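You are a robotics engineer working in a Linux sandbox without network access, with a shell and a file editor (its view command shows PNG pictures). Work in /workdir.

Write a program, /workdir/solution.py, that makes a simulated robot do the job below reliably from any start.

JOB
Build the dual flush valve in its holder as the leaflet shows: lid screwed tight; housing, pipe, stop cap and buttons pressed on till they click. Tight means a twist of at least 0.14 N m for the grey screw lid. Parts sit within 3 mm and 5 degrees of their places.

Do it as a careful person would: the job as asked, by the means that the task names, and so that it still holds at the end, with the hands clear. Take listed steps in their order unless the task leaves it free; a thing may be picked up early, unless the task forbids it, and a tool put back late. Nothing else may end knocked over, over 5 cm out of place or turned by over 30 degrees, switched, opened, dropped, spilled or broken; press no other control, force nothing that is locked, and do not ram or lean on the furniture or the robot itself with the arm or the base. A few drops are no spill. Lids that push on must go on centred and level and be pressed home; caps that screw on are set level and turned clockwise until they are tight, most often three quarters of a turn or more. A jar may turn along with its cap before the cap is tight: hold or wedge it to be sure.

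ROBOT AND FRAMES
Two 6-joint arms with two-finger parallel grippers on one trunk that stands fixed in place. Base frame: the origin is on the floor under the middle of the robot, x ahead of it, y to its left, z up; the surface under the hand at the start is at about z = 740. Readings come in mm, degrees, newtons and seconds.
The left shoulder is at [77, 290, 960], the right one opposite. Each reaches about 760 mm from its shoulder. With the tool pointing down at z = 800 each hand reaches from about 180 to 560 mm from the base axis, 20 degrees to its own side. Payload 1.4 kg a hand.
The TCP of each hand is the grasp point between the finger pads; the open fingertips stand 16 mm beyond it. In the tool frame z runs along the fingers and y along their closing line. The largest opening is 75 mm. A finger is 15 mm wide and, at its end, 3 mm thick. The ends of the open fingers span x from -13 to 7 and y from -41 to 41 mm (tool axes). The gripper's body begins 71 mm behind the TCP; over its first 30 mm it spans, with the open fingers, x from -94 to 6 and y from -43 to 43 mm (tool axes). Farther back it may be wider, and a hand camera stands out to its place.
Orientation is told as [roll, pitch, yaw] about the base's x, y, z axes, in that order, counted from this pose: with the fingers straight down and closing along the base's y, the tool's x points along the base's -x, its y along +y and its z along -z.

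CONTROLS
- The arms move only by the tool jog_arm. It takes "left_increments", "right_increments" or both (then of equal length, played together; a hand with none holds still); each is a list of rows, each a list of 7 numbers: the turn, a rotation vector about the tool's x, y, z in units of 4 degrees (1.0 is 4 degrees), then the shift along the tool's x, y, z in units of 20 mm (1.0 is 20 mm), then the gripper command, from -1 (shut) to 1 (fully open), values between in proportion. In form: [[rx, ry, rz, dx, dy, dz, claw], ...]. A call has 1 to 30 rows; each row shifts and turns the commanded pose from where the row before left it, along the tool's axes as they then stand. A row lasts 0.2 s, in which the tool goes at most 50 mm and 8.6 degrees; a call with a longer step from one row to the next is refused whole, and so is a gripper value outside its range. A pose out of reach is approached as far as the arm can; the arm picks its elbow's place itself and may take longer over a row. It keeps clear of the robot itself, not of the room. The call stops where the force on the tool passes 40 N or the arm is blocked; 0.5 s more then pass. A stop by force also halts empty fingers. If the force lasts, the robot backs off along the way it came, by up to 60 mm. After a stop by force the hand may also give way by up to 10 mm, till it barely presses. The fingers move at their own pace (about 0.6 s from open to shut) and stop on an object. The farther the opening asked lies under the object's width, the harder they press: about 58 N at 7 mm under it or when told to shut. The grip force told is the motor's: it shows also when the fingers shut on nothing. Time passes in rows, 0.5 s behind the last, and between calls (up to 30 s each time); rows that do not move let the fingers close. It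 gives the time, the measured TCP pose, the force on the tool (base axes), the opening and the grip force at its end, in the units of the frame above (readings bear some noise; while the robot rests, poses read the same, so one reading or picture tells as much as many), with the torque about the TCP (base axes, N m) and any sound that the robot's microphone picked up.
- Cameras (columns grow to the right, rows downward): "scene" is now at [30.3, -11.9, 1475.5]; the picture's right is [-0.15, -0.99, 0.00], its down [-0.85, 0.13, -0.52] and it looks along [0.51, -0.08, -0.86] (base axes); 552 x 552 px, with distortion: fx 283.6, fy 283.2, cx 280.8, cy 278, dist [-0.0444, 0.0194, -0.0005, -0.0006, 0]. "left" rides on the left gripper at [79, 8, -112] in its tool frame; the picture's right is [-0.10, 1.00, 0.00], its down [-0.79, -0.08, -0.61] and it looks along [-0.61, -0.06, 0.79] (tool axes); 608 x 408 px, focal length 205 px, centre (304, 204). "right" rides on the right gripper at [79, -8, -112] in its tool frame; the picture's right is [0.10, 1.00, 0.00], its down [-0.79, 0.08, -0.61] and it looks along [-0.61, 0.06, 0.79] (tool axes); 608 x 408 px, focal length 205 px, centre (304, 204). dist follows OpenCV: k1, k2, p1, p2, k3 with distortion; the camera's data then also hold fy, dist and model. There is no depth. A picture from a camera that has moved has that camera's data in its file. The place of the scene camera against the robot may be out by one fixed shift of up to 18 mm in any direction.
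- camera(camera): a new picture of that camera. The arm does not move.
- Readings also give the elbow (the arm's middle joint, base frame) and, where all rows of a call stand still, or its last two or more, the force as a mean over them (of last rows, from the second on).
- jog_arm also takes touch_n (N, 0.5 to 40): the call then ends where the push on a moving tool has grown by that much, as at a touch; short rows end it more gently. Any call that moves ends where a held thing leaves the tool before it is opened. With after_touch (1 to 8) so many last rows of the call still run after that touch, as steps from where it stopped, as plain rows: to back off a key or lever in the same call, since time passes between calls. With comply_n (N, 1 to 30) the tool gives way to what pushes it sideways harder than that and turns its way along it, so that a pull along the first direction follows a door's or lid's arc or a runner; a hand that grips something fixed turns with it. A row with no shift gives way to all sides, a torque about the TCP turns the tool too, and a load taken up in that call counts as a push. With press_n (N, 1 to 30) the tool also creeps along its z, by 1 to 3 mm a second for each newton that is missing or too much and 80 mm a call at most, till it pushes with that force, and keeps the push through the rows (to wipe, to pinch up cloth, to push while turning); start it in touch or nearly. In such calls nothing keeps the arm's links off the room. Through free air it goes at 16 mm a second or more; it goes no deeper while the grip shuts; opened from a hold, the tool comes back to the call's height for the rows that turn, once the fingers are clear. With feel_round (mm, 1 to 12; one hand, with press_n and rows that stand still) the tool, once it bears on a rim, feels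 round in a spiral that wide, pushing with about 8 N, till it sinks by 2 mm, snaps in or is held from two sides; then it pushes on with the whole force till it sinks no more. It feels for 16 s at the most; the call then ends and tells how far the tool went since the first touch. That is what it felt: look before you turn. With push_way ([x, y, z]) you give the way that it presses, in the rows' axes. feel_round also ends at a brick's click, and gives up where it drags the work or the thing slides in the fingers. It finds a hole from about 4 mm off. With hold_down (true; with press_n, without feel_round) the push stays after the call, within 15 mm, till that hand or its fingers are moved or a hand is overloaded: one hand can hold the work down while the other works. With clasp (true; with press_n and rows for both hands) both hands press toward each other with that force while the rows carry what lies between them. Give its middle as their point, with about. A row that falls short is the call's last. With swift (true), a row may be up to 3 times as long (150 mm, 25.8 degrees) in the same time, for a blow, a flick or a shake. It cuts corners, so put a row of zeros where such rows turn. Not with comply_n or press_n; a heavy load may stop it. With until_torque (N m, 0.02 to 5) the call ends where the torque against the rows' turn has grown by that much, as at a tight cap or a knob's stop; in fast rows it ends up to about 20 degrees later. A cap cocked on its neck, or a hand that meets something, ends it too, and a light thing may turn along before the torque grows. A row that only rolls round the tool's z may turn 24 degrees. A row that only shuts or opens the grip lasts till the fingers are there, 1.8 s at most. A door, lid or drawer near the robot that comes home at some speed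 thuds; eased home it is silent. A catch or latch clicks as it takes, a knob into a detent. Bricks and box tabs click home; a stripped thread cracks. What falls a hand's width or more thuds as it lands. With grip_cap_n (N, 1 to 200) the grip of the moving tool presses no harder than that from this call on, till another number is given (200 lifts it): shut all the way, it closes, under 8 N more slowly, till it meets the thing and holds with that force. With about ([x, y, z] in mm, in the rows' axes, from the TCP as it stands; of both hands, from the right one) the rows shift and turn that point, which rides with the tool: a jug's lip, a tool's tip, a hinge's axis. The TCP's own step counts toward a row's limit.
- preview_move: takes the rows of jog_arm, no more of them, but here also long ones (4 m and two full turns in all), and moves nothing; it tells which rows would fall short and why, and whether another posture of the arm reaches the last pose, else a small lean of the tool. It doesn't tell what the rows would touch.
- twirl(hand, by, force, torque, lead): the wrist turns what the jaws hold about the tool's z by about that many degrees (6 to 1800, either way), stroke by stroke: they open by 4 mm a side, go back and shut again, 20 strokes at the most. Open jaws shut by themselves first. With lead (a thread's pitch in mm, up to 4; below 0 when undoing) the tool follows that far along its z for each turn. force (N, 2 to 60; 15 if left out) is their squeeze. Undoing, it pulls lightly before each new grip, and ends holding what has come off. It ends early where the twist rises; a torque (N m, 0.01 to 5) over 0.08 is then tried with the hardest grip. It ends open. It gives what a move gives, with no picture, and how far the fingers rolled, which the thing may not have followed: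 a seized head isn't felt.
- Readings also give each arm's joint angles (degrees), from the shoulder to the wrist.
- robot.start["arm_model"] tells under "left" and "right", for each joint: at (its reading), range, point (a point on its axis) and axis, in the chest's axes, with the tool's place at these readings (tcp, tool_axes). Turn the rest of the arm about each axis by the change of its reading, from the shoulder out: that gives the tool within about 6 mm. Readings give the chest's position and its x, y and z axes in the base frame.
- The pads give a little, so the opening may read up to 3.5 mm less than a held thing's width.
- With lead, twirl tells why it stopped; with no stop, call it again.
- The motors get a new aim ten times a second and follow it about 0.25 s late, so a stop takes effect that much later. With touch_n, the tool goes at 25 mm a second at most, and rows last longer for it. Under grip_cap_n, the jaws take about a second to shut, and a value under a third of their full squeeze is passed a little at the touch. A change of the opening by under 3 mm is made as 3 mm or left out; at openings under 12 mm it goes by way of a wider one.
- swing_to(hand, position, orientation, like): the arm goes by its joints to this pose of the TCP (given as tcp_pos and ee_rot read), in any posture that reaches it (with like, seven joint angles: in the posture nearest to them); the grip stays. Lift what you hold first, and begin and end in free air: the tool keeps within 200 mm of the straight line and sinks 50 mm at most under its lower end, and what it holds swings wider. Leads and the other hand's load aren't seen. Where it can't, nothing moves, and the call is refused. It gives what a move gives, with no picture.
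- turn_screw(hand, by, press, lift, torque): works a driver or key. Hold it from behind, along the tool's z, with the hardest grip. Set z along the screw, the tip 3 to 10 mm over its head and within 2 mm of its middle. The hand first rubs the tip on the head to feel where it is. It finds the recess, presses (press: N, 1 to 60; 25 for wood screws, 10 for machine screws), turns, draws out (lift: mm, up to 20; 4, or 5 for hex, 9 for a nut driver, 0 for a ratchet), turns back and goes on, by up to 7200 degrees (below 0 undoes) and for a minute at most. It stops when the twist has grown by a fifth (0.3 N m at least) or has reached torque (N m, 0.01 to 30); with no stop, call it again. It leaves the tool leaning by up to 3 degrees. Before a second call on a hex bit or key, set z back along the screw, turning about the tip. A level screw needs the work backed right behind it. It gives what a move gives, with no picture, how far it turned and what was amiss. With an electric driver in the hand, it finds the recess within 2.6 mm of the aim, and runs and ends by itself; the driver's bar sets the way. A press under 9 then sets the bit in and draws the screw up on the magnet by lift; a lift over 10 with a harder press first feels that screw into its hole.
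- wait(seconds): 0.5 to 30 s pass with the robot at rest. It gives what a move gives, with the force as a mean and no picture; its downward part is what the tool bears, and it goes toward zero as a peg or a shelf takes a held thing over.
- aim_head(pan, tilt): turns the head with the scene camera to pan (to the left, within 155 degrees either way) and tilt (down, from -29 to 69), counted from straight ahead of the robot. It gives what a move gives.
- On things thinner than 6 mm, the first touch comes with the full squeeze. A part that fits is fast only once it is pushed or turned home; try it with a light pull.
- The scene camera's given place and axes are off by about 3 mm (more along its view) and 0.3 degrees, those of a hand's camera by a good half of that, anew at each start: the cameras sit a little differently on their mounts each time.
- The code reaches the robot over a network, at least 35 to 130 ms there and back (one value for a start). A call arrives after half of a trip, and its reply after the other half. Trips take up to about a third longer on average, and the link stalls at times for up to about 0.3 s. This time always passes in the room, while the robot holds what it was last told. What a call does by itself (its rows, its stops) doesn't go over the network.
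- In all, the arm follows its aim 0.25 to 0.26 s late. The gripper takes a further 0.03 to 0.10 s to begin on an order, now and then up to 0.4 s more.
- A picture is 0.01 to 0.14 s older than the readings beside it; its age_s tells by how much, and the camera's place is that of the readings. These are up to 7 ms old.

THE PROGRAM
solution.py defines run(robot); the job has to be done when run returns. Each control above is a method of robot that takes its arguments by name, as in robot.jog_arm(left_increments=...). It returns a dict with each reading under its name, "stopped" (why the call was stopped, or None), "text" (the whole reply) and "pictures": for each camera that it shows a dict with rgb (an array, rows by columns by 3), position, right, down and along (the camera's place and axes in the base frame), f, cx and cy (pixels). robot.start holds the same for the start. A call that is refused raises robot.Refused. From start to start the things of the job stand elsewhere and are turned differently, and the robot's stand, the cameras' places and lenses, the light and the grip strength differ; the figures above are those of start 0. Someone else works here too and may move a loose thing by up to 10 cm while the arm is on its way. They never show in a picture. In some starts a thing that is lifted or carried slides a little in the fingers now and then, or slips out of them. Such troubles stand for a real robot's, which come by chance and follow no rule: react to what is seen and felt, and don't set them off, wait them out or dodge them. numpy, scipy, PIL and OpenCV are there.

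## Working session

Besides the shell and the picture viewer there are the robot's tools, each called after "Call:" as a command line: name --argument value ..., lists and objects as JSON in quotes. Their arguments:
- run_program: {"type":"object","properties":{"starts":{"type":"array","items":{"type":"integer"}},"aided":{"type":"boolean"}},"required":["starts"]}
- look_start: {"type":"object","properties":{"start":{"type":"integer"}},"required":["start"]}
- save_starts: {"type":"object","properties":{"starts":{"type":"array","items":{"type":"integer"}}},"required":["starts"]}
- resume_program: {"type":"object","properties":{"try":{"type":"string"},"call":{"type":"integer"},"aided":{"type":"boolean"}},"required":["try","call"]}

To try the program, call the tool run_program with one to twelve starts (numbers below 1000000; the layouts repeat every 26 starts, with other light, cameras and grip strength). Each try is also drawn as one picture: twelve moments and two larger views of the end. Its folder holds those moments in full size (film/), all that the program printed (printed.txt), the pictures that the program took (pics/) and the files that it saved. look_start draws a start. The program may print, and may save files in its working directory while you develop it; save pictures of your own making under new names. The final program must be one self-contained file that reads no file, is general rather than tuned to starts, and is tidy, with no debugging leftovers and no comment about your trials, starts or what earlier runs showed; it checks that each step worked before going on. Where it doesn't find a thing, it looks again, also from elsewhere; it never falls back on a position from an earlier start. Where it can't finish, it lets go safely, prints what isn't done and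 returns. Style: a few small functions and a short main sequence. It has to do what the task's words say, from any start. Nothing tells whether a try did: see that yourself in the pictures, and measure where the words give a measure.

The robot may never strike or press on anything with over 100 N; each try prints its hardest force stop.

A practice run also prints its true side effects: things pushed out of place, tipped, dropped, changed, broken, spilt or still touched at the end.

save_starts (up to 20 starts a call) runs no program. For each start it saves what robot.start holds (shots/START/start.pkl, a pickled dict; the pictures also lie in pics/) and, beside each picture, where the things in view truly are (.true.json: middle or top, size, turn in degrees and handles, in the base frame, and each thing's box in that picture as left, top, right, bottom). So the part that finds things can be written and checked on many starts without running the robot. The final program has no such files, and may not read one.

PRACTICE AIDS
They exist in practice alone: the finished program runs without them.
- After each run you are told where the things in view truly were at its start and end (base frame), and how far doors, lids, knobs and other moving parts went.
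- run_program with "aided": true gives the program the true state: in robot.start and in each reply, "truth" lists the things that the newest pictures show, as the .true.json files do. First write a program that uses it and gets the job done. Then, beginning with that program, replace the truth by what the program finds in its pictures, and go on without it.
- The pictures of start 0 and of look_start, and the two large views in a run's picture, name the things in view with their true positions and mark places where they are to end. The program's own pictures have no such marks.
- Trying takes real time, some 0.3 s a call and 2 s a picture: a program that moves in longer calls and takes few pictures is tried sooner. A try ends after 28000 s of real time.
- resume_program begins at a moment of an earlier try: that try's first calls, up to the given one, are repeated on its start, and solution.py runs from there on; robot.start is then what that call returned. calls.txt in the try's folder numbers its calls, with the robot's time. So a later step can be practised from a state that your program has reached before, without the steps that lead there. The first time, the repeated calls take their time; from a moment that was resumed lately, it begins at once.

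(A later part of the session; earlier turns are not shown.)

```bash
cd /workdir; wc -l src/*.py; cat src/j_handling.py
```

```text
  272 src/a_geometry.py
   82 src/b_parts.py
  104 src/c_kinematics.py
  122 src/d_filter.py
  188 src/e_arm.py
  196 src/f_vision.py
  256 src/g_world.py
  179 src/h_paths.py
  153 src/i_plans.py
  354 src/j_handling.py
  121 src/k_job.py
 2027 total
# ---------------------------------------------------------------- picking up and setting down

def glance(world, arm, body):
    """Looks at the part, allowing for how it may have moved. Returns its score."""
    if body.arm or not world.is_over_home(body, body.T):
        doubt = SLID if body.arm else PUSHED
    else:
        doubt = None if body.clicked or body.part.colour == 'chrome' else STUCK  # chrome's edges don't tell its height
    return world.look(arm, doubts={body: doubt})[body]


def watch(world, arm, body):
    """Looks, and makes sure that the part is about where it is believed to be."""
    if body.arm and abs(arm.gap - arm.load_gap) > 4:
        raise Trouble(f'the {body.part.name} has slipped from the fingers')
    score = glance(world, arm, body)
    if score is not None and score < (0.3 if body.arm else SEEN):
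        if not body.arm:
            body.forget()
        raise Trouble(f'the {body.part.name} is not where it was')


def offset(world, body):
    """Where the part's foot is from its place."""
    return body.T[:3, 3] - world.home(body.part)[:3, 3]


def is_in(world, body):
    """Whether the part has entered its last tight fit."""
    deep = offset(world, body)[2] < body.part.inside and tilt_of(body.T) < 12
    return body.clicked or deep and world.is_over_home(body, body.T, 4.5 if body.part.base is LID else 9)


def headroom(world, body):
    """How far the part has to be lifted to come free."""
    return max(36, body.part.entry + 16 - offset(world, body)[2]) if world.is_over_home(body, body.T) else 36


def reach_for(world, body, grasp):
    """Comes down on the part from above, correcting the aim by the hand's camera."""
    arm = grasp.arm

    def aim():
        before = body.T
        watch(world, arm, body)
        moved = twist(inv(before @ grasp.T) @ body.T @ grasp.T)
        if length(moved[:3]) > 15 or length(moved[3:]) > 25:
            raise Trouble(f'the {body.part.name} lies differently')
        return body.T @ grasp.T

    arm.opening = min(grasp.width + 16, WIDEST)
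    travel(world, arm, arm.joints_for(lifted(body.T @ grasp.T, grasp.rise)))
    body.loosen([0.1, 0.1, 2, 1.5, 1.5, 0.1])
    T = aim()
    arm.follow(arm.joints_for(lifted(T, np.linspace(grasp.rise, 34, int(grasp.rise / 12)))), rest=0)
    arm.settle(lifted(T, 18), PAD, (2.5, 3))
    arm.settle(aim(), PAD, (1.5, 1))
    T = aim()
    if not arm.is_at(T, PAD, (3, 2)):
        arm.settle(T, PAD, (1.5, 1))


def grip(world, body, grasp):
    arm = grasp.arm
    reach_for(world, body, grasp)
    if sits(world, body):
        raise Trouble(f'the {body.part.name} has settled by itself')
    arm.fingers(0, body.part.squeeze)
    if not (-12 if body.part is WASHER else -5) < arm.gap - grasp.width < 2.5:
        arm.fingers(grasp.width + 16)
        arm.resume()
        body.forget()
        raise Trouble(f'the fingers missed the {body.part.name}')
    body.last_rest = body.T
    body.hand_to(arm)
    arm.load, arm.load_gap, arm.heard = body, arm.gap, ''
    body.loosen([2, 1, 3, 0.25, 3, 0.25])
    pads = at(*apply(grasp.T, PAD), heading(grasp.T[:3, 1]) - 90)
    world.kalman.expect(body.own() @ Frame(pads, 0), inv(grasp.T) @ pads, [0.6, 99, 99, 99, 0.4, 99])


def lift(world, body):
    """Lifts the part clear. One that slides far down in the fingers is put back."""
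    arm, held = body.arm, body.local
    arm.slide(at(z=headroom(world, body)) @ arm.tool, rest=2)
    body.loosen([0.7, 1, 0.7, 0.1, 0.1, 0.7])
    watch(world, arm, body)
    if (apply(arm.tool, PAD) - apply(body.T @ inv(held), PAD))[2] > 11:
        arm.slide(at(z=body.last_rest[2, 3] - body.T[2, 3]) @ arm.tool, 4)
        let_go(arm, arm.gap + 14)
        body.put(body.last_rest, [0.3, 0.3, 3, 2, 2, 0.4])
        raise Trouble(f'the {body.part.name} has slid in the fingers')


def allow_for_sliding(body):
    """A held part may have slid and turned a little. On a tall one, a small turn moves the foot far."""
    tall = body.shape.high[2] / 100
    body.loosen([0.5, 1 + 2.3 * tall, 0.5, 0.1, 0.1, 1.2 + 0.8 * tall])
    body.loosen_roll()


def carry(world, body, T):
    travel(world, body.arm, body.arm.joints_for(T @ inv(body.local)))
    allow_for_sliding(body)


def let_go(arm, opening):
    """Opens the fingers. The robot may change the commanded pose as they open, so it is set anew."""
    arm.load.hand_to(None)
    arm.load = None
    arm.fingers(opening)
    arm.resume()


def set_down(world, body, rest):
    arm, held = body.arm, body.local
    carry(world, body, at(z=36) @ rest)
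    glance(world, arm, body)
    if length(twist(inv(held) @ body.local)[:2]) > 12:
        raise Trouble(f'the {body.part.name} has turned in the fingers')
    T, tip = rest @ inv(body.local), apply(body.local, body.shape.middle)
    T = at(z=max(0, 2 - hand_height(T, arm.gap + 14))) @ T  # the fingertips may reach past the part
    arm.settle(at(z=6) @ T, tip, (3, 2))
    arm.land(at(z=-2.5) @ T, tip)
    let_go(arm, arm.gap + 14)
    body.put(at(*(body.centre - apply(rest, body.shape.middle))[:2]) @ rest, [0.3, 0.3, 3, 2, 2, 0.4])
    arm.slide(lifted(arm.tool, 36), rest=2)


def fetch(world, body):
    """Picks the part up, setting it down and taking it anew until it is held in a way that can bring it home."""
    for _ in range(5):
        grasp, rest = plan(world, body)
        grip(world, body, grasp)
        if is_in(world, body):
            return
        lift(world, body)
        if rest is None:
            return
        set_down(world, body, rest)
    raise Trouble(f'the {body.part.name} could not be turned the right way')


def put_aside(world, body):
    """Sets a held part down on the table, upright or else as it lay."""
    arm, ways = body.arm, [resting(body.part, 0)] + ([body.last_rest] if tilt_of(body.last_rest) > 75 else [])
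    rests = np.vstack([free_rests(world, body, T) for T in ways])
    costs = strain(arm, at(z=8) @ rests @ inv(body.local), arm.gap + 14, 36, Room(world)) + tilt_of(rests) / 30
    if np.isinf(costs.min(initial=np.inf)):
        raise Trouble(f'there is no room to set the {body.part.name} down')
    set_down(world, body, rests[costs.argmin()])


def back_off(world):
    """Lifts the hands clear of the work and sets down what they still hold. A part that holds in its fit stays."""
    for arm in world.arms:
        body = arm.load
        arm.fingers(*((0, body.part.squeeze) if body else (max(arm.opening, arm.gap + 10),)))
        lost = body and abs(arm.gap - arm.load_gap) > 4
        if lost or body and (body.clicked if body.part.clicks else is_in(world, body)):
            let_go(arm, arm.load_gap + 10)
        if lost:
            body.forget()
        if arm.tool[2, 3] < TABLE + 200:
            arm.slide(at(z=headroom(world, body)) @ arm.tool if arm.load else lifted(arm.tool, 36), rest=2)
        if arm.load:
            put_aside(world, body)


# ---------------------------------------------------------------- fitting a part

HOVER = 2.5  # mm over the fit at which the aim is checked
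SEARCH = [(0, 0), (0, 0), (0.8, 0), (-0.8, 0), (0, 0.7), (0, -0.7), (1.6, 0), (-1.6, 0)]  # aims across the fingers


def press(arm, T, tip, force):
    """Pushes straight down at T, with the force rising and falling again."""
    q, push = arm.joints_for(T), arm.thrust(-force * UP, tip)
    rising = np.r_[np.linspace(0, 1, int(force / 2.5) + 2), 1, 1][:, None]
    falling = np.linspace(0.7, 0, len(rising) // 3 + 1)[:, None]
    arm.follow([q] * len(rising), push=rising * push)
    arm.send(q + arm.sag + falling * (arm.aim - q - arm.sag), rest=1)


def wiggle(arm, T, tip, force, sway):
    """Pushes down at T while pushing sideways, round and round, and twisting to and fro."""
    count = np.arange(26)
    swell = np.interp(count, [0, 18, 23, 25], [0.2, 1, 1, 0])
    forces = stack(sway * swell * np.cos(count), sway * swell * np.sin(count), -force * np.minimum(count / 3, 1))
    path = turned(T, 3 * swell * np.sin(0.7 * count), apply(T, tip))
    arm.follow(arm.joints_for(path), push=arm.thrust(forces, tip))


def nearest_yaw(world, body):
    """Of the ways in which the part may be turned at its place, the nearest to how it is turned now."""
    yaws = home_yaws(body.part)
    return yaws[np.argmax((world.home(body.part) @ at(yaw=yaws))[:, :3, 0] @ body.T[:3, 0])]


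def sits(world, body):
    """Whether the part has clicked, or is seen at its place: the lid on its thread, the washer flat on its boss."""
    part, (x, y, z) = body.part, offset(world, body)
    if part.clicks or not is_in(world, body):
        return body.clicked
    if part is WASHER:
        return z + 22 * RAD * tilt_of(inv(world.home(part)) @ body.T) < 2
    return np.hypot(x, y) < 3 and z < 2.7 + part.release[0]


class Fitting:
    """Brings a held part to its place, turned in the way that suits the arm best."""

    def __init__(self, world, body):
        self.world, self.body, self.part, self.arm = world, body, body.part, body.arm
        self.choose(np.array([nearest_yaw(world, body)]) if is_in(world, body) else home_yaws(self.part))

    def choose(self, yaws):
        tools = self.world.home(self.part) @ at(yaw=yaws) @ inv(self.body.local)
        costs, heights = mounting(self.world, self.arm, self.part, tools, self.arm.gap)
        if np.isinf(costs.min()):
            raise Trouble(f'the {self.part.name} is badly held')
        self.yaw, self.release = yaws[costs.argmin()], heights[costs.argmin()]

    def place(self, z):
        return at(z=z) @ self.world.home(self.part) @ at(yaw=self.yaw)

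    def over(self, z, aside=np.zeros(3)):
        """The tool's pose with the part this high over its place, and the part's foot in the tool's frame."""
        return at(*aside) @ self.place(z) @ inv(self.body.local), self.body.local[:3, 3]

    def watch(self):
        held = self.body.local
        watch(self.world, self.arm, self.body)
        if length(twist(inv(held) @ self.body.local)[:3]) > 6:
            self.choose(np.array([self.yaw]))

    def approach(self):
        """Carries the part to just over its last tight fit."""
        part, arm = self.part, self.arm
        carry(self.world, self.body, self.place(part.entry + 22))
        if part is not SEAT:
            self.world.bodies[part.base].loosen([0.3, 0.3, 3 if part.base is LID else 0.7, 0.2, 0.2, 0.1])
        self.watch()
        if part.entry > part.snug:
            arm.settle(*self.over(part.entry + 6), (2, 3))
            self.watch()
            arm.slide(self.over(part.snug + 16)[0], 5)
        arm.settle(*self.over(part.snug + 7), (2, 2))
        self.watch()

    def hover(self, aside):
        """Comes to rest just over the fit, at a spot from which the shoulder alone lowers the part into it."""
        way = self.arm.rates(self.body.local[:3, 3])[:, 1]
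        way = way / way[2]
        for slack in (0.4, 0.5, 0.6):
            self.arm.settle(*self.over(self.part.snug, aside + HOVER * way), (0.3, 1.2), way)
            self.watch()
            if self.arm.is_at(*self.over(self.part.snug, aside + HOVER * way), (slack, 2), way):
                break

    def has_entered(self):
        """A part that seems to have stopped well over the rim rests on it, and is farther from the camera."""
        world, body = self.world, self.body
        glance(world, self.arm, body)
        high, sight = offset(world, body)[2] - self.part.snug, unit(body.centre - self.arm.camera().T[:3, 3])
        if 2 < high < 7 and sight[2] < -0.5 and not body.clicked:
            body.move(at(*sight * (high - 0.5) / -sight[2]) @ body.T, [0, 0, 0, 0.3, 0, 0.3])
        return is_in(world, body)

    def sinks_in(self):
        self.arm.slide(self.over(self.part.snug - 9)[0], 3)
        return self.has_entered()

    def look_afresh(self):
        """Lifts the part off the rim, whose edges are easily taken for its own, to see how it is held."""
        self.arm.slide(self.over(self.part.snug + 20)[0], 5, rest=2)
        allow_for_sliding(self.body)
        self.watch()

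    def enter(self):
        """Aims by the camera and lowers the part into its fit; where it catches, tries spots round about."""
        world, body, arm, snug = self.world, self.body, self.arm, self.part.snug
        for attempt, (x, y) in enumerate(SEARCH):
            if attempt and attempt % 2 == 0:
                self.look_afresh()
            self.hover(arm.pads[:3, :2] @ (x, y))
            arm.dip(body.local[:3, 3], offset(world, body)[2] - snug + 6.5)
            if self.sinks_in():
                return
            height = min(offset(world, body)[2], snug)
            if attempt % 2 or height < snug - 1.5:
                wiggle(arm, *self.over(height - 3), 2, 1 + attempt / 2)
                if self.sinks_in():
                    return
        raise Trouble(f'the {self.part.name} does not go on')

    def click(self):
        """Presses ever harder till the part clicks, as long as it is seen to be in its fit."""
        for force in (26, 32, 36):
            if not self.body.clicked:
                press(self.arm, *self.over(0), force)
            if self.body.clicked:
                return
            allow_for_sliding(self.body)
            if not self.has_entered():
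                break
        raise Trouble(f'the {self.part.name} does not click')

    def drive(self):
        """Slides the part on as far as the fingers can go with it, presses it home and lets go."""
        arm, z = self.arm, self.release
        arm.slide(self.over(z - 1)[0], 4)
        if offset(self.world, self.body)[2] > z + (4 if self.part.clicks else 2.5):
            wiggle(arm, *self.over(z), 3, 2)
        if self.part.clicks:
            self.click()
        elif z == self.part.release[0]:
            press(arm, *self.over(z), 5)
        let_go(arm, arm.gap + 10)

    def leave(self):
        """Backs off, and looks at the part from near and from farther away."""
        world, body, arm = self.world, self.body, self.arm
        body.put(self.place(self.release * (self.part is LID)), [2.5, 2.5, 2, 0.7, 0.7, 2])
        near = glance(world, arm, body)
        arm.slide(at(z=self.part.entry + 22 - self.release) @ arm.tool, rest=2)
        scores = [score for score in (near, glance(world, arm, body)) if score is not None]
        if not body.clicked and ('thud' in arm.heard or max(scores, default=1) < SEEN):
            body.forget()
            raise Trouble(f'the {self.part.name} is not seen at its place')


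class WasherFitting(Fitting):
    """The washer is not round in the grip. Laid off centre on its boss it tips, and then a finger pushes it on."""

    def enter(self):
        """Its hole is wide of the post."""

    def drive(self):
        """Fingers that stop wide of the washer have met the seat under it, and go again a little higher."""
        arm, across = self.arm, self.arm.pads[:3, 1]
        arm.settle(*self.over(self.release, 3 * across), (0.7, 0.8))
        T, tip = self.over(0, -1.5 * across)
        T = at(z=self.place(0)[2, 3] - apply(T, FINGERTIP)[:, 2].min()) @ T
        let_go(arm, 62)
        for height in (1.9, 3.1, 4.3):
            arm.settle(at(z=height) @ T, tip, (0.7, 0.5))
            with suppress(Trouble):  # the call ends where the washer drops flat between the fingers
                arm.fingers(43, 2)
            pushed = arm.gap < 46
            arm.fingers(60)
            arm.resume()
            if pushed:
                break
```

```bash
cd /workdir && cat src/k_job.py && cat src/i_plans.py && cat runs/046_start157/printed.txt && echo ---- && cat runs/046_start158/printed.txt
```

```text
# ---------------------------------------------------------------- the lid

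TIGHT = 0.17   # N m beyond what the arm's own friction reads
THREAD = 720   # degrees that the lid takes to run down
STROKE_GAP = 70


def plan_stroke(world, body):
    """The arm, its pose on the lid at which a long clockwise stroke begins, and the stroke's angle."""
    poses, costs = grasps(LID)
    room = Room(world, body)
    costs = np.array([strain(arm, world.home(LID) @ poses[0], STROKE_GAP, 36, room) for arm in world.arms]) + costs
    worst = np.maximum.accumulate([np.roll(costs, count, axis=1) for count in range(8)])
    total = worst[1:] + (20 / np.arange(1, 8)).reshape(-1, 1, 1, 1)
    if np.isinf(total.min()):
        raise Trouble('no arm can turn the lid')
    count, arm, yaw, tilt = np.unravel_index(total.argmin(), total.shape)
    return world.arms[arm], poses[0, yaw, tilt], 15 * (count + 1)


def turn(arm, path, limit, push=0):
    """Goes along the path, 15 degrees at a time, until the twist passes the limit. Returns the twists read."""
    twists = []
    for piece in np.reshape(path[1:], (-1, 2, 6)):
        arm.follow(piece, push=push)
        twists.append(arm.torque)
        if arm.torque > limit:
            break
    return twists


def stroke(arm, path, limit, squeeze):
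    """Grips the lid, turns it, lets go and comes back. Returns the twists read."""
    arm.fingers(0, squeeze)
    if abs(arm.gap - LID.grips[0].width) > 3:
        raise Trouble('the fingers missed the lid')
    twists = turn(arm, path, limit, arm.thrust(-2 * UP, PAD))
    arm.fingers(STROKE_GAP)
    arm.resume()
    arm.follow(path[2 * len(twists) - 1::-1])
    return twists


def tighten(world, body):
    """Screws the lid on until it resists three times running. The grip is light: the pads slide, no thread strips."""
    arm, grasp, sweep = plan_stroke(world, body)
    arm.opening = STROKE_GAP
    travel(world, arm, arm.joints_for(at(z=36) @ world.home(LID) @ grasp))
    world.look(arm, doubts={body: SCREWED})
    start = world.home(LID) @ grasp
    arm.settle(start, PAD)
    path = arm.joints_for(turned(start, np.arange(0, -sweep - 1, -7.5), world.home(LID)[:3, 3]))
    limit, twists = np.median(turn(arm, path, np.inf)) + TIGHT, []
    arm.follow(path[-2::-1])
    while np.count_nonzero(np.greater(twists[-3:], limit)) < 3:
        if 15 * len(twists) > 1.5 * THREAD:
            raise Trouble('the lid does not get tight')
        twists += stroke(arm, path, limit, 16 + max(0, 15 * len(twists) - THREAD - 45) / 15)
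    arm.slide(at(z=36) @ arm.tool, rest=2)
    body.put(world.home(LID), [0.5, 0.5, 4, 0.5, 0.5, 2])
    world.look(arm, doubts={body: SCREWED})
    if length(offset(world, body)) > 2.7:
        raise Trouble('the lid does not sit right')


# ---------------------------------------------------------------- the job

def mount(world, body):
    part = body.part
    if not sits(world, body):
        fetch(world, body)
        fitting = (WasherFitting if part is WASHER else Fitting)(world, body)
        if not is_in(world, body):
            fitting.approach()
            fitting.enter()
        fitting.drive()
        fitting.leave()
    if not sits(world, body):
        raise Trouble(f'the {part.name} does not sit right')
    body.move(body.T @ at(yaw=-nearest_yaw(world, body)), np.zeros(6))
    place = at(z=part.release[0] * (part is LID)) @ part.place
    on_base = world.bodies[part.base].frame().inverse() @ body.frame()
    world.kalman.expect(on_base, place, [0.4, 0.4, 0.7, 0.4, 0.4, 0.3])
    body.mounted = True


def do_step(world, body):
    """Mounts one part, beginning anew after any trouble."""
    for attempt in range(12):
        body.attempt = attempt
        try:
            if attempt:
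                back_off(world)
            if not locate(world, body):
                break
            if not body.mounted:
                mount(world, body)
            if body.part is LID:
                tighten(world, body)
            return
        except Trouble as trouble:
            print(f'Trying again: {trouble}.')
            body.bad_views += [arm.camera().T[:3, 3] for arm in world.arms]
    raise Trouble(f'the {body.part.name} ' + ('could not be mounted' if body.known else 'was not found'))


def run(robot):
    world, to_do = World(robot), list(STEPS)
    try:
        survey(world)
        while to_do:
            do_step(world, world.bodies[to_do[0]])
            to_do.pop(0)
    except (Trouble, robot.Refused) as trouble:
        print(f'Stopped: {trouble}.')
        with suppress(Trouble, robot.Refused):
            back_off(world)
    for arm in world.arms:
        with suppress(Trouble, robot.Refused):
            park(world, arm)
    print('Not done: ' + ', '.join(part.name for part in to_do) if to_do else 'The valve is built.')
# ---------------------------------------------------------------- choosing grasps

YAWS = np.arange(0, 360, 15)
DETOUR = 6.0  # the cost of setting a part down to take it anew


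@dataclass
class Grasp:
    arm: Arm
    T: np.ndarray  # the tool's pose in the part's frame
    width: float
    rise: float    # how far over it the fingers clear the part


def crowding(clearance):
    return np.where(clearance > -1.5, 16 * np.exp(-clearance.clip(-2) / 2.2), np.inf)


def slant(tools):
    """How far the fingers are from pointing straight down."""
    return 180 - tilt_of(tools)


@lru_cache(maxsize=None)
def grasps(part, lying=False):
    """For each grip, its tool poses in the part's frame by yaw and tilt, and what each costs.

    From along its axis a camera can't tell how a round part leans, nor from the side where a chrome one is."""
    tilts = np.arange(-142.5, 143, 7.5) if lying else np.r_[-45:40:7.5, 42:61:3]
    lean = pitched(180 - tilts) @ pose(shift=-PAD)
    lean = at(z=(-apply(lean, FINGERTIP)[..., 2].min(1)).clip(6, 9)) @ lean
    poses = np.array([at(grip.x, 0, grip.z, YAWS)[:, None] @ lean for grip in part.grips])
    costs = np.array([np.where(np.isin(YAWS, grip.yaws or YAWS), grip.cost, np.inf) for grip in part.grips])
    off_axis = angle_between(apply(poses, CAMERA_BODY) - part.shape.middle, UP)
    costs = costs[..., None] + (part.symmetry < 360) * part.shape.high[2] / 20 * np.exp(-(off_axis / 18) ** 2)
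    costs += (part.colour == 'chrome') * ((off_axis - 60).clip(0) / 20) ** 2
    for grip, tools, cost in zip(part.grips, poses, costs):
        for rise in (0, 15, 30):
            points = apply(inv(at(z=rise) @ tools), part.shape.cloud[:400])
            cost += crowding(hand_distance(points, grip.width + 14, 0).min(-1)) / 3
    return poses, costs


def strain(arm, tools, gap, rise, room):
    """How awkward it is to come down by `rise` to each tool pose; infinite where it can't be done."""
    flat = tools.reshape(-1, 4, 4)
    cost = np.full(len(flat), np.inf)
    ok = np.flatnonzero((slant(flat) < 66) & (hand_height(flat, gap) > 0.5))
    ok = ok[leeway(arm.joints_for(flat[ok])) > 1.5]
    free = np.minimum(leeway(arm.joints_for(flat[ok])), leeway(arm.joints_for(lifted(flat[ok], rise))) + 1)
    ok, free = ok[free > 1.5], free[free > 1.5]
    if len(ok):
        stages = [lifted(flat[ok], z) for z in np.linspace(0, rise, int(rise / 20) + 2)]
        clear = [room.for_hand(arm, stage, gap) for stage in stages]
        clear += [room.for_arm(arm, arm.joints_for(stage)) for stage in (stages[0], stages[-1])]
        clear += [apply(flat[ok], CAMERA_BODY)[:, 2] - TABLE - 20]
        lean = (slant(flat[ok]) / 45) ** 2 + (flat[ok, 2, 1] / 0.3) ** 2
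        cost[ok] = 8 / free + lean + crowding(np.min(clear, axis=0))
    return cost.reshape(tools.shape[:-2])


def rise_over(part, T, grip):
    return max(36, apply(T, part.shape.cloud)[:, 2].max() - apply(T, np.array([grip.x, 0, grip.z]))[2] + 14)


def taking(room, arm, part, T, tools, grip):
    """The cost of taking the part at T with each of these tool poses, given in its own frame."""
    return strain(arm, T @ tools, min(grip.width + 16, WIDEST), rise_over(part, T, grip), room)


def home_yaws(part):
    return YAWS[YAWS % (part.symmetry or 15) == 0]


def blindness(world, arm, tools, target, body):
    """The cost of each tool pose from which the target is hidden, or near which there has been trouble."""
    eyes = apply(tools, arm.mount.local[:3, 3]).reshape(-1, 3)
    hidden = [shape.hides(apply(inv(T), eyes), apply(inv(T), target)) for shape, T in world.others([body], np.eye(4))]
    tried = sum(3 * np.exp(-(length(eyes - eye) / 60) ** 2) for eye in body.bad_views)
    return (5 * np.any(hidden, axis=0) + tried).reshape(tools.shape[:-2])


def mounting(world, arm, part, tools, width):
    """The cost of mounting the part with each tool pose, and the height over its place at which to let go."""
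    body, heights = world.bodies[part], np.array(part.release)
    room = Room(world, body)
    costs = np.array([strain(arm, at(z=z) @ tools, width + 8, part.entry + 22 - z, room) + z / 15 for z in heights])
    blind = blindness(world, arm, at(z=part.snug + 5) @ tools, apply(world.home(part), UP * (part.snug + 2)), body)
    return costs.min(0) + blind + (slant(tools) / (20 if part.clicks else 40)) ** 2, heights[costs.argmin(0)]


def free_rests(world, body, T):
    """The part as it rests at T, turned every way, at places on the bare table with room all round."""
    room = cv2.distanceTransform(np.uint8(world.bare > 0.5), cv2.DIST_L2, 5) * 5
    need = 45 if tilt_of(T) < 45 else 15 + body.shape.reach
    spots = GRID[::3, ::3][room[::3, ::3] > need]
    clear = Room(world, body).nearest(spots + 15 * UP)
    spots, clear = spots[clear > need + 10], clear[clear > need + 10]
    reach = np.min([length((spots - arm.foot.local[:3, 3])[:, :2]) for arm in world.arms], axis=0)
    merit = clear.clip(0, 90) - 0.3 * np.abs(reach - 420) - 0.1 * length(spots - world.bodies[HOLDER].T[:3, 3])
    chosen = []
    for spot in spots[np.argsort(-merit)]:
        if len(chosen) < 8 and all(length(spot - other) > 80 for other in chosen):
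            chosen.append(spot)
    T = at(*-apply(T, body.shape.middle)[:2]) @ T
    return np.array([at(x, y, 0, YAWS) @ T for x, y, _ in chosen]).reshape(-1, 4, 4)


def plan(world, body):
    """The grasp for the part's next move, and the pose to set it down at if it can't go home at once."""
    part, room = body.part, Room(world)
    poses, costs = grasps(part, tilt_of(body.T) > 45)

    def table(rate):
        """Costs by arm, grip, yaw and tilt."""
        return np.array([[rate(arm, tools, grip) for grip, tools in zip(part.grips, poses)]
                         for arm in world.arms]) + costs

    take = table(lambda arm, tools, grip: taking(room, arm, part, body.T, tools, grip)
                 + 2.5 * blindness(world, arm, body.T @ tools, body.centre, body))
    give = table(lambda arm, tools, grip: mounting(world, arm, part, world.home(part) @ tools, grip.width)[0])
    give = np.min([np.roll(give, -yaw // 15, axis=2) for yaw in home_yaws(part)], axis=0)
    total, rest = take + give, None
    if total.min() > 2 * DETOUR:
        total, rest = by_detour(world, body, table, take, give)
    if np.isinf(total.min()):
        body.forget()
        raise Trouble(f'no arm can bring the {part.name} to its place')
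    arm, grip, yaw, tilt = np.unravel_index(total.argmin(), total.shape)
    T, grip = poses[grip, yaw, tilt], part.grips[grip]
    return Grasp(world.arms[arm], T, grip.width, rise_over(part, body.T, grip)), rest


def by_detour(world, body, table, take, give):
    """The cost of each first grasp if the part may be set down on its way, and the best first resting pose."""
    room, rests = Room(world, body), free_rests(world, body, resting(body.part, 0))

    def stop(rest):
        return table(lambda arm, tools, grip: taking(room, arm, body.part, rest, tools, grip))

    stops = [np.roll(first, -turn, axis=2) for first in map(stop, rests[::len(YAWS)]) for turn in range(len(YAWS))]
    if tilt_of(body.T) > 45:
        lying = free_rests(world, body, body.T)[::2]
        rests, stops = np.vstack([rests, lying]), stops + [stop(rest) for rest in lying]
    if not stops:
        return take + give, None
    stops, onward = np.reshape(stops, (len(rests), -1)), give.ravel()
    for _ in range(3):
        through = stops + (stops + onward).min(1, keepdims=True) + DETOUR
        onward = np.minimum(give.ravel(), through.min(0))
    best = np.argmin(take.ravel() + onward)
    rest = None if onward[best] == give.flat[best] else rests[through[:, best].argmin()]
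    return take + onward.reshape(take.shape), rest
Trying again: the large button is badly held.
Trying again: there is no room to set the large button down.
Trying again: there is no room to set the large button down.
Trying again: there is no room to set the large button down.
Trying again: there is no room to set the large button down.
Trying again: there is no room to set the large button down.
Trying again: there is no room to set the large button down.
Trying again: there is no room to set the large button down.
Trying again: there is no room to set the large button down.
Trying again: there is no room to set the large button down.
Trying again: there is no room to set the large button down.
Trying again: there is no room to set the large button down.
Stopped: the large button could not be mounted.
Not done: large button
----
Trying again: the valve seat is not where it was.
Trying again: the green float is not where it was.
Trying again: stopped in row 30 (right hand): the arm was blocked; the commanded pose is now the measured one.
The valve is built.
```

```bash
cd /workdir && cat src/h_paths.py && cat src/e_arm.py
```

```text
# ---------------------------------------------------------------- room to move

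ROUND_ABOUT = [((0, 0), 0), ((-50, 60), 60), ((-50, -60), -60), ((70, 0), 0)]  # shifts and turns of views on a spot


def bench(world):
    """The holder's pose, turned so that its y points away from the robot."""
    T = world.bodies[HOLDER].T
    return T @ at(yaw=180 * (T[0, 1] < 0))


def leaflet_cloud(world):
    """A slope behind the holder that covers the leaning leaflet, except where the table is seen to be bare."""
    x, z = np.meshgrid(np.arange(-290.0, 320, 12), np.arange(0.0, 280, 12))
    cloud = apply(bench(world), stack(x, 175 + 0.55 * z, z).reshape(-1, 3))
    unknown = np.all([world.bare < 0.5] + [length(GRID - body.centre) > body.shape.reach + 25
                                           for body in world.known()], axis=0)
    covered = cv2.dilate(cv2.erode(np.float32(unknown), np.ones((13, 13))), np.ones((17, 17)))
    return cloud[sample(1 - covered, (cloud - GRID[0, 0])[:, 1::-1] / 5) < 0.5]


class Room:
    """Everything that a moving arm has to keep clear of."""

    def __init__(self, world, *but):
        clouds = [apply(body.T, body.shape.cloud) for body in world.known() if body not in but and not body.arm]
        clouds += [apply(body.lost_at, body.shape.cloud) for body in world.bodies.values()
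                   if not body.known and body.lost_at is not None]
        if world.bodies[HOLDER].known:
            clouds.append(leaflet_cloud(world))
        self.points = np.vstack(clouds + [world.peg_board, np.zeros((1, 3))])
        self.tree = cKDTree(self.points)

    def nearest(self, points):
        return self.tree.query(points, distance_upper_bound=100)[0].clip(0, 100)

    def for_hand(self, arm, tools, gap):
        """How far the hand is from the nearest thing on the table, for each pose."""
        corners = apply(tools, hand_corners(gap))
        low, high = corners.min(1) - 25, corners.max(1) + 25
        points = self.points[((self.points > low.min(0)) & (self.points < high.max(0))).all(1)]
        which, point = np.nonzero(((points > low[:, None]) & (points < high[:, None])).all(2))
        local = np.einsum('ni,nij->nj', points[point] - tools[which, :3, 3], tools[which, :3, :3])
        clear = np.full(len(tools), 25.0)
        np.minimum.at(clear, which, hand_distance(local, gap, arm.side))
        return clear

    def for_arm(self, arm, q):
        """The same for the forearm and the wrist, and between the hand and the robot's trunk."""
        _, _, elbow, wrist, knuckle, _, tool = joint_frames(q)
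        line = np.linspace(elbow[:, :3, 3], wrist[:, :3, 3], 5, axis=1)
        spots = apply(arm.foot.local, np.concatenate([line, apply(knuckle, np.array([(0.0, 0, 0), (65, 0, 0)]))], 1))
        trunk = TRUNK.distance(apply(arm.nominal @ tool, hand_corners(WIDEST)))
        return np.minimum(self.nearest(spots).min(1) - 45, trunk.min(1))

    def clearance(self, arm, q):
        """Least room about the arm and its load, for each set of joint angles."""
        tools, gap = arm.tool_at(q), max(arm.gap, arm.opening)
        clear = [self.for_hand(arm, tools, gap), self.for_arm(arm, q), hand_height(tools, gap)]
        if arm.load:
            points = apply(tools @ arm.load.local, arm.load.shape.cloud[:100])
            clear += [self.nearest(points).min(1) - 3, points[..., 2].min(1) - TABLE]
        return np.min(clear, axis=0)


def hand_height(tools, gap):
    return apply(tools, hand_corners(gap))[..., 2].min(-1) - TABLE


def raised(q):
    """The same posture lifted by ever more, from the shoulder alone or drawn in as well."""
    lifts = [(0, 0), (7, 0), (15, 0), (25, 0), (38, 0), (14, 9), (29, 18), (48, 30), (15, 16), (30, 30)]
    return [(q + [0, -shoulder, elbow, 0, 0, 0]).clip(LOWEST, HIGHEST) for shoulder, elbow in lifts]


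def route(world, arm, goal):
    """Joint angles on a way to the goal that keeps clear of everything, lifting no more than is needed."""
    room, start = Room(world), arm.q
    ends = arm.tool_at(np.array([start, goal]))[:, :3, 3]
    allowed = room.clearance(arm, np.array([start, goal])) - 2

    def shortfall(a, b):
        q = joint_line(a, b, 20)
        away = length(arm.tool_at(q)[:, None, :3, 3] - ends)
        return max(0, (np.minimum(24, (allowed + 0.25 * away).min(1)) - room.clearance(arm, q)).max())

    ups = [(shortfall(start, q), i, q) for i, q in enumerate(raised(start))]
    downs = [(shortfall(goal, q), i, q) for i, q in enumerate(raised(goal))]
    best = (np.inf, None)
    for up, down in sorted(((u, d) for u in ups for d in downs),
                           key=lambda ud: abs(ud[0][2] - start).sum() + abs(ud[1][2] - goal).sum()):
        if max(up[0], down[0]) < best[0]:
            best = min(best, (max(up[0], down[0], shortfall(up[2], down[2])), [start, up[2], down[2], goal]),
                       key=lambda item: item[0])
    if best[0] > 17:
        raise Trouble('there is no clear way for the arm')
    legs = [joint_line(a, b, 32) for a, b in zip(best[1], best[1][1:]) if np.any(a != b)]
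    return np.vstack([np.vstack([leg, leg[-1]]) for leg in legs] or [goal])


def park(world, arm):
    """Folds the arm away to its own side."""
    folded = np.array([50 * arm.side, -5, 98, 72, 0, 0])
    if np.abs(arm.q - folded).max() > 6:
        arm.follow(route(world, arm, folded), rest=0)


def travel(world, arm, q):
    for other in world.arms:
        if other is not arm:
            park(world, other)
    arm.follow(route(world, arm, q), rest=2)


def view(world, target, distance, turn):
    """Brings a hand camera to where it sees the target, as steeply as may be. Returns that arm, or None."""
    grids = np.meshgrid(np.arange(-90, 91, 15), np.arange(-10, 51, 5), (1, 1.2, 1.4), (-0.25, 0.05))
    offset, tilt, far, aside = (grid.ravel() for grid in grids)
    cost = np.abs(tilt + 8) + 70 * far + 0.3 * np.abs(offset - turn) + 50 * aside
    back = distance * far[:, None] * unit(stack(aside, 0, 1))
    room, choices = Room(world), []
    for arm in world.arms:
        tools = at(*target, TABLE, heading(target - arm.foot.local[:2, 3]) + offset) @ pitched(180 - tilt)
        q = arm.joints_for(tools @ pose(shift=-arm.mount.local[:3, 3] - back))
        choices += [(cost[i] + 0.1 * abs(q[i, 0]), arm, q[i]) for i in np.flatnonzero(leeway(q) > 4)]
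    for _, arm, q in sorted(choices, key=lambda choice: choice[0]):
        if room.clearance(arm, q[None])[0] > 24:
            with suppress(Trouble):
                travel(world, arm, q)
                return arm
            break
    return None


def look_at(world, target, turn=0):
    """Searches about a spot on the table for all parts that are not yet surely found."""
    arm = view(world, target, 285, turn)
    if arm:
        world.look(arm, [body for body in world.bodies.values() if body.score < 0.9 and not body.mounted])


def find_holder(world):
    holder = world.bodies[HOLDER]
    for arm in world.arms:
        world.look(arm, [holder])
    for turn in (0, 50, -50):
        for y in (0, -200, 200, -100, 100, -300, 300):
            arm = holder.score < (FOUND if turn else 0.8) and view(world, np.array([440.0, y]), 300, turn)
            if arm:
                world.look(arm, [holder])
    if not holder.known:
        raise Trouble('the holder was not found')


def bench_spots(world, across):
    return apply(bench(world), np.array([(x, y, 0.0) for x in across for y in (-130, 70)]))[:, :2]


def locate(world, *bodies):
    """Looks for parts until all are known: about where they were lost, then all over the table from other sides."""
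    lost = [body.lost_at[:2, 3] for body in bodies if body.lost_at is not None]
    views = [(spot + shift, turn) for spot in lost for shift, turn in ROUND_ABOUT]
    views += [(spot, turn) for turn in (45, -45) for spot in bench_spots(world, (0, 200, 400, -200, -400))]
    for spot, turn in views:
        if not all(body.known for body in bodies):
            look_at(world, spot, turn)
    return all(body.known for body in bodies)


def survey(world):
    """Finds the holder, the parts and the peg board that two of them lie on."""
    find_holder(world)
    for spot in bench_spots(world, (290, 100, -100, -290)):
        look_at(world, spot)
    locate(world, *world.bodies.values())
    world.bodies[HOLDER].mounted = True
    washer, pipe = world.bodies[WASHER], world.bodies[PIPE]
    if washer.known and pipe.known:
        world.peg_board = apply(at(*washer.centre[:2], TABLE, heading(pipe.centre - washer.centre)), PEG_BOARD.cloud)
# ---------------------------------------------------------------- moving an arm

ROW_UNITS = np.array([4, 4, 4, 20, 20, 20])
FRICTION = np.array([0.3, 1.35, 0.6, 0.55, 0.55, 0.55])  # degrees by which a moving joint trails its command
LEANS = stack(*np.meshgrid(*[np.linspace(-2.4, 2.4, 5)] * 3)).reshape(-1, 3)


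def camera_pose(shot):
    axes = np.column_stack([shot['right'], shot['down'], shot['along']])
    return pose(Rotation.from_matrix(axes).as_rotvec(degrees=True), shot['position'])


def joint_line(a, b, step):
    """Joint angles from a to b, with the tool going about `step` mm from one to the next."""
    tools = forward(np.linspace(a, b, 9))
    moves = twist(inv(tools[:-1]) @ tools[1:])
    count = int(8 * np.maximum(length(moves[:, 3:]), 5.5 * length(moves[:, :3])).max() / step) + 1
    return np.linspace(a, b, count + 1)[1:]


class Arm:
    """One arm: its calibration, and moves that make up for the friction in its soft joints."""

    PLAY = 0.12  # how far a joint's true angle strays from the calibrated one

    def __init__(self, robot, kalman, name):
        self.robot, self.kalman, self.name = robot, kalman, name
        self.side = 1 if name == 'left' else -1
        self.nominal = at(60, 300 * self.side, 960)
        self.heard = ''  # the replies, with their sounds, since the fingers last took hold of something
        self.read(robot.start)
        self.aim, self.command, self.seen_at = self.q, forward(self.q), self.q
        self.opening, self.load, self.load_gap = WIDEST, None, 0
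        self.way, self.sag = np.zeros(6), np.array([0, -0.2, -0.15, 0, 0, 0])
        self.foot = Link(kalman, self.nominal, [0.5] * 3 + [8] * 3)
        mount = inv(self.foot.local @ forward(self.q)) @ camera_pose(robot.start['pictures'][name])
        self.mount = Link(kalman, mount, [0.2, 0.2, 0.2, 1, 1, 2])
        self.errors = np.zeros((5, 6))
        kalman.join(self, np.r_[[1, 1, 1, 3, 2, 2], np.repeat([1, 0.7, 0.15, self.PLAY], 6)])

    def read(self, reply):
        """Takes the joint angles, refined by the finer reading of the tool's position."""
        a = reply[self.name + '_joint angles']
        q = np.array([-self.side * a[0], a[1], a[3], a[4], self.side * (a[5] - 90), self.side * a[6]])
        miss = apply(inv(self.nominal @ forward(q)), np.array(reply[self.name + '_tcp_pos']))
        self.q = q + np.linalg.pinv(jacobian(q)[3:], 0.05) @ miss
        self.gap, self.torque = reply[self.name + '_finger_gap'], reply[self.name + '_torque'][2]
        self.heard += reply['text']

    def causes(self, q):
        """What each joint's error is proportional to: offset, gravity, gearing, backlash and chance."""
        upper, lower, hand = (np.radians(np.cumsum(q[..., 1:4], -1) - [0, 104, 180])[..., i] for i in range(3))
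        wrist = -0.12 * np.sin(hand)
        elbow = wrist + 0.25 * np.cos(lower)
        gravity = stack(0, elbow + 0.45 * np.sin(upper), elbow, wrist, 0, 0)
        return stack(1, gravity, np.radians(q - [0, 40, 70, 60, 0, 0]), self.way, 1)

    def error(self, q):
        return (self.causes(q) * self.errors.T).sum(-1)

    def nudge(self, step):
        self.errors = self.errors + step.reshape(5, 6)

    def tool_at(self, q):
        return self.foot.local @ forward(q + self.error(q))

    def joints_for(self, T):
        """What the joints read when the tool truly is at T."""
        q = inverse(inv(self.foot.local) @ T)
        return q - self.error(q - self.errors[0])

    @property
    def tool(self):
        return self.tool_at(self.q)

    @property
    def pads(self):
        """A frame between the finger pads, with y along their closing line and x level."""
        T = self.tool @ pose(shift=PAD)
        return T @ pitched(np.degrees(np.arctan2(T[2, 0], T[2, 2])))

    def frame(self):
        q = self.q + self.error(self.q)
        J = np.zeros((6, len(self.kalman.cov)))
        J[:, self.slots] = np.hstack([jacobian(q) * cause for cause in self.causes(self.q).T])
        return self.foot.own() @ Frame(forward(q), J)

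    def camera(self):
        return self.frame() @ self.mount.own()

    def refresh(self):
        """The chance errors are drawn anew as far as the arm has moved."""
        keep = np.exp(-np.abs(self.q - self.seen_at).max() / 3 - 0.05)
        slots = slice(self.slots.stop - 6, self.slots.stop)
        self.kalman.redefine(slots, keep * np.eye(len(self.kalman.cov))[slots],
                             (1 - keep ** 2) * self.PLAY ** 2 * np.eye(6))
        self.errors[-1] *= keep
        self.seen_at = self.q

    def row(self, aim):
        """The next row, which takes the commanded pose to these joint angles."""
        step = (twist(inv(self.command) @ forward(aim)) / ROW_UNITS).round(2)
        self.aim, self.command = aim, nudged(self.command, step * ROW_UNITS)
        return [*step.tolist(), 2 * self.opening / WIDEST - 1]

    def send(self, aims, rest=0, **options):
        """Plays commanded joint angles, one for each row. Returns whether a row was out of reach."""
        aims = np.clip(aims, LOWEST - [0, 1, 4, 0.5, 0.5, 0.5], HIGHEST + 0.5)
        rows = [self.row(q) for aim in [*aims] + [aims[-1]] * rest for q in joint_line(self.aim, aim, 44)]
        short = False
        for first in range(0, len(rows), 30):
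            reply = self.robot.jog_arm(**{self.name + '_increments': rows[first:first + 30]}, **options)
            self.read(reply)
            short |= 'out of reach' in reply['text']
            if self.load and self.load.part.clicks and ('snap' in self.heard or 'click' in self.heard):
                self.load.clicked = True
            if reply['stopped']:
                self.resume()
                raise Trouble(reply['stopped'])
        if short:
            self.resume()
        return short

    def resume(self):
        """Where the commanded pose is unknown, as after a stop, sets it to where the tool is."""
        self.aim, self.command = self.q, forward(self.q)
        T = self.nominal @ self.command
        angles = Rotation.from_matrix((T @ pitched(180))[:3, :3]).as_euler('xyz', degrees=True)
        with suppress(self.robot.Refused):
            self.read(self.robot.swing_to(hand=self.name, position=T[:3, 3].tolist(), orientation=angles.tolist()))

    def follow(self, path, rest=1, push=0, **options):
        """Takes the joints through the path, each led by its friction; `push` adds to the commanded angles."""
        last, aims = self.q, []
        for q in path:
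            moves = np.abs(q - last) > 0.4 * FRICTION.clip(0, 0.6)
            self.way, last = np.where(moves, np.sign(q - last), self.way), np.where(moves, q, last)
            aims.append(q + self.sag + FRICTION * self.way)
        self.send(np.array(aims) + push, rest, **options)

    def slide(self, T, step=8, **options):
        """Goes straight to T."""
        self.follow(self.joints_for(between(self.tool, T, step)), **options)

    def land(self, T, tip, height=16):
        """Backs off and comes straight down to T with the point `tip`, leaning so that no joint stands still."""
        q = self.joints_for(T)
        over = self.joints_for(lifted(T, height) @ pose(shift=tip) @ pose(LEANS) @ pose(shift=-tip))
        merit = (np.abs(over - q) / [1, 1.5, 1.5, 1.5, 1.5, 1.5]).clip(0, 1) + 0.2 * (np.sign(q - over) == self.way)
        over = over[np.argmax(merit.sum(1) - 0.15 * length(LEANS) + leeway(over).clip(None, 0))]
        back = np.linspace(self.q, over, 3) + 0.7 * FRICTION * np.sign(over - self.q)
        self.way = np.sign(q - over)
        short = self.send(np.vstack([back, np.linspace(over, q, 6) + FRICTION * self.way]) + self.sag, rest=1)
        if short and not self.is_at(T, tip, (8, 8)):
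            raise Trouble('the arm cannot get there')

    def is_at(self, T, tip, within, way=UP):
        """Whether `tip` is that near to its place at T: beside the line along `way`, and in height."""
        miss = apply(self.tool, tip) - apply(T, tip)
        return length(miss - miss[2] * way) < within[0] and abs(miss[2]) < within[1]

    def settle(self, T, tip, within=(1.5, 1.5), way=UP):
        """Lands at T, again and again with a corrected aim, until `tip` is near enough."""
        for turn in range(9):
            self.land(T, tip)
            gain = np.clip(length(apply(self.tool, tip) - apply(T, tip)) / 3, 0.3, 0.8)
            self.sag = (self.sag + gain * (self.joints_for(T) - self.q)).clip(-3, 3)
            if self.is_at(T, tip, np.multiply(within, 1 + turn / 8), way):
                break

    def rates(self, tip):
        """How the point `tip` moves for a degree of each joint."""
        return self.tool[:3, :3] @ (adjoint(pose(shift=tip)) @ jacobian(self.q))[3:]

    def dip(self, tip, depth):
        """Lowers the tool by the shoulder alone. Friction holds the other joints exactly where they are."""
        aim = self.aim - 0.7 * FRICTION * self.way
        aim[1] = self.aim[1] + FRICTION[1] * (1 - self.way[1]) - depth / self.rates(tip)[2, 1]
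        self.way[1] = 1
        self.send(np.linspace(self.aim, aim, 3)[1:], rest=1)

    def thrust(self, force, tip):
        """What has to be added to the commanded angles for the point `tip` to push with this force."""
        return force @ self.rates(tip) / RAD / STIFFNESS

    def fingers(self, opening, squeeze=30):
        self.opening = min(opening, WIDEST)
        self.send([self.aim], rest=1, grip_cap_n=squeeze)
```

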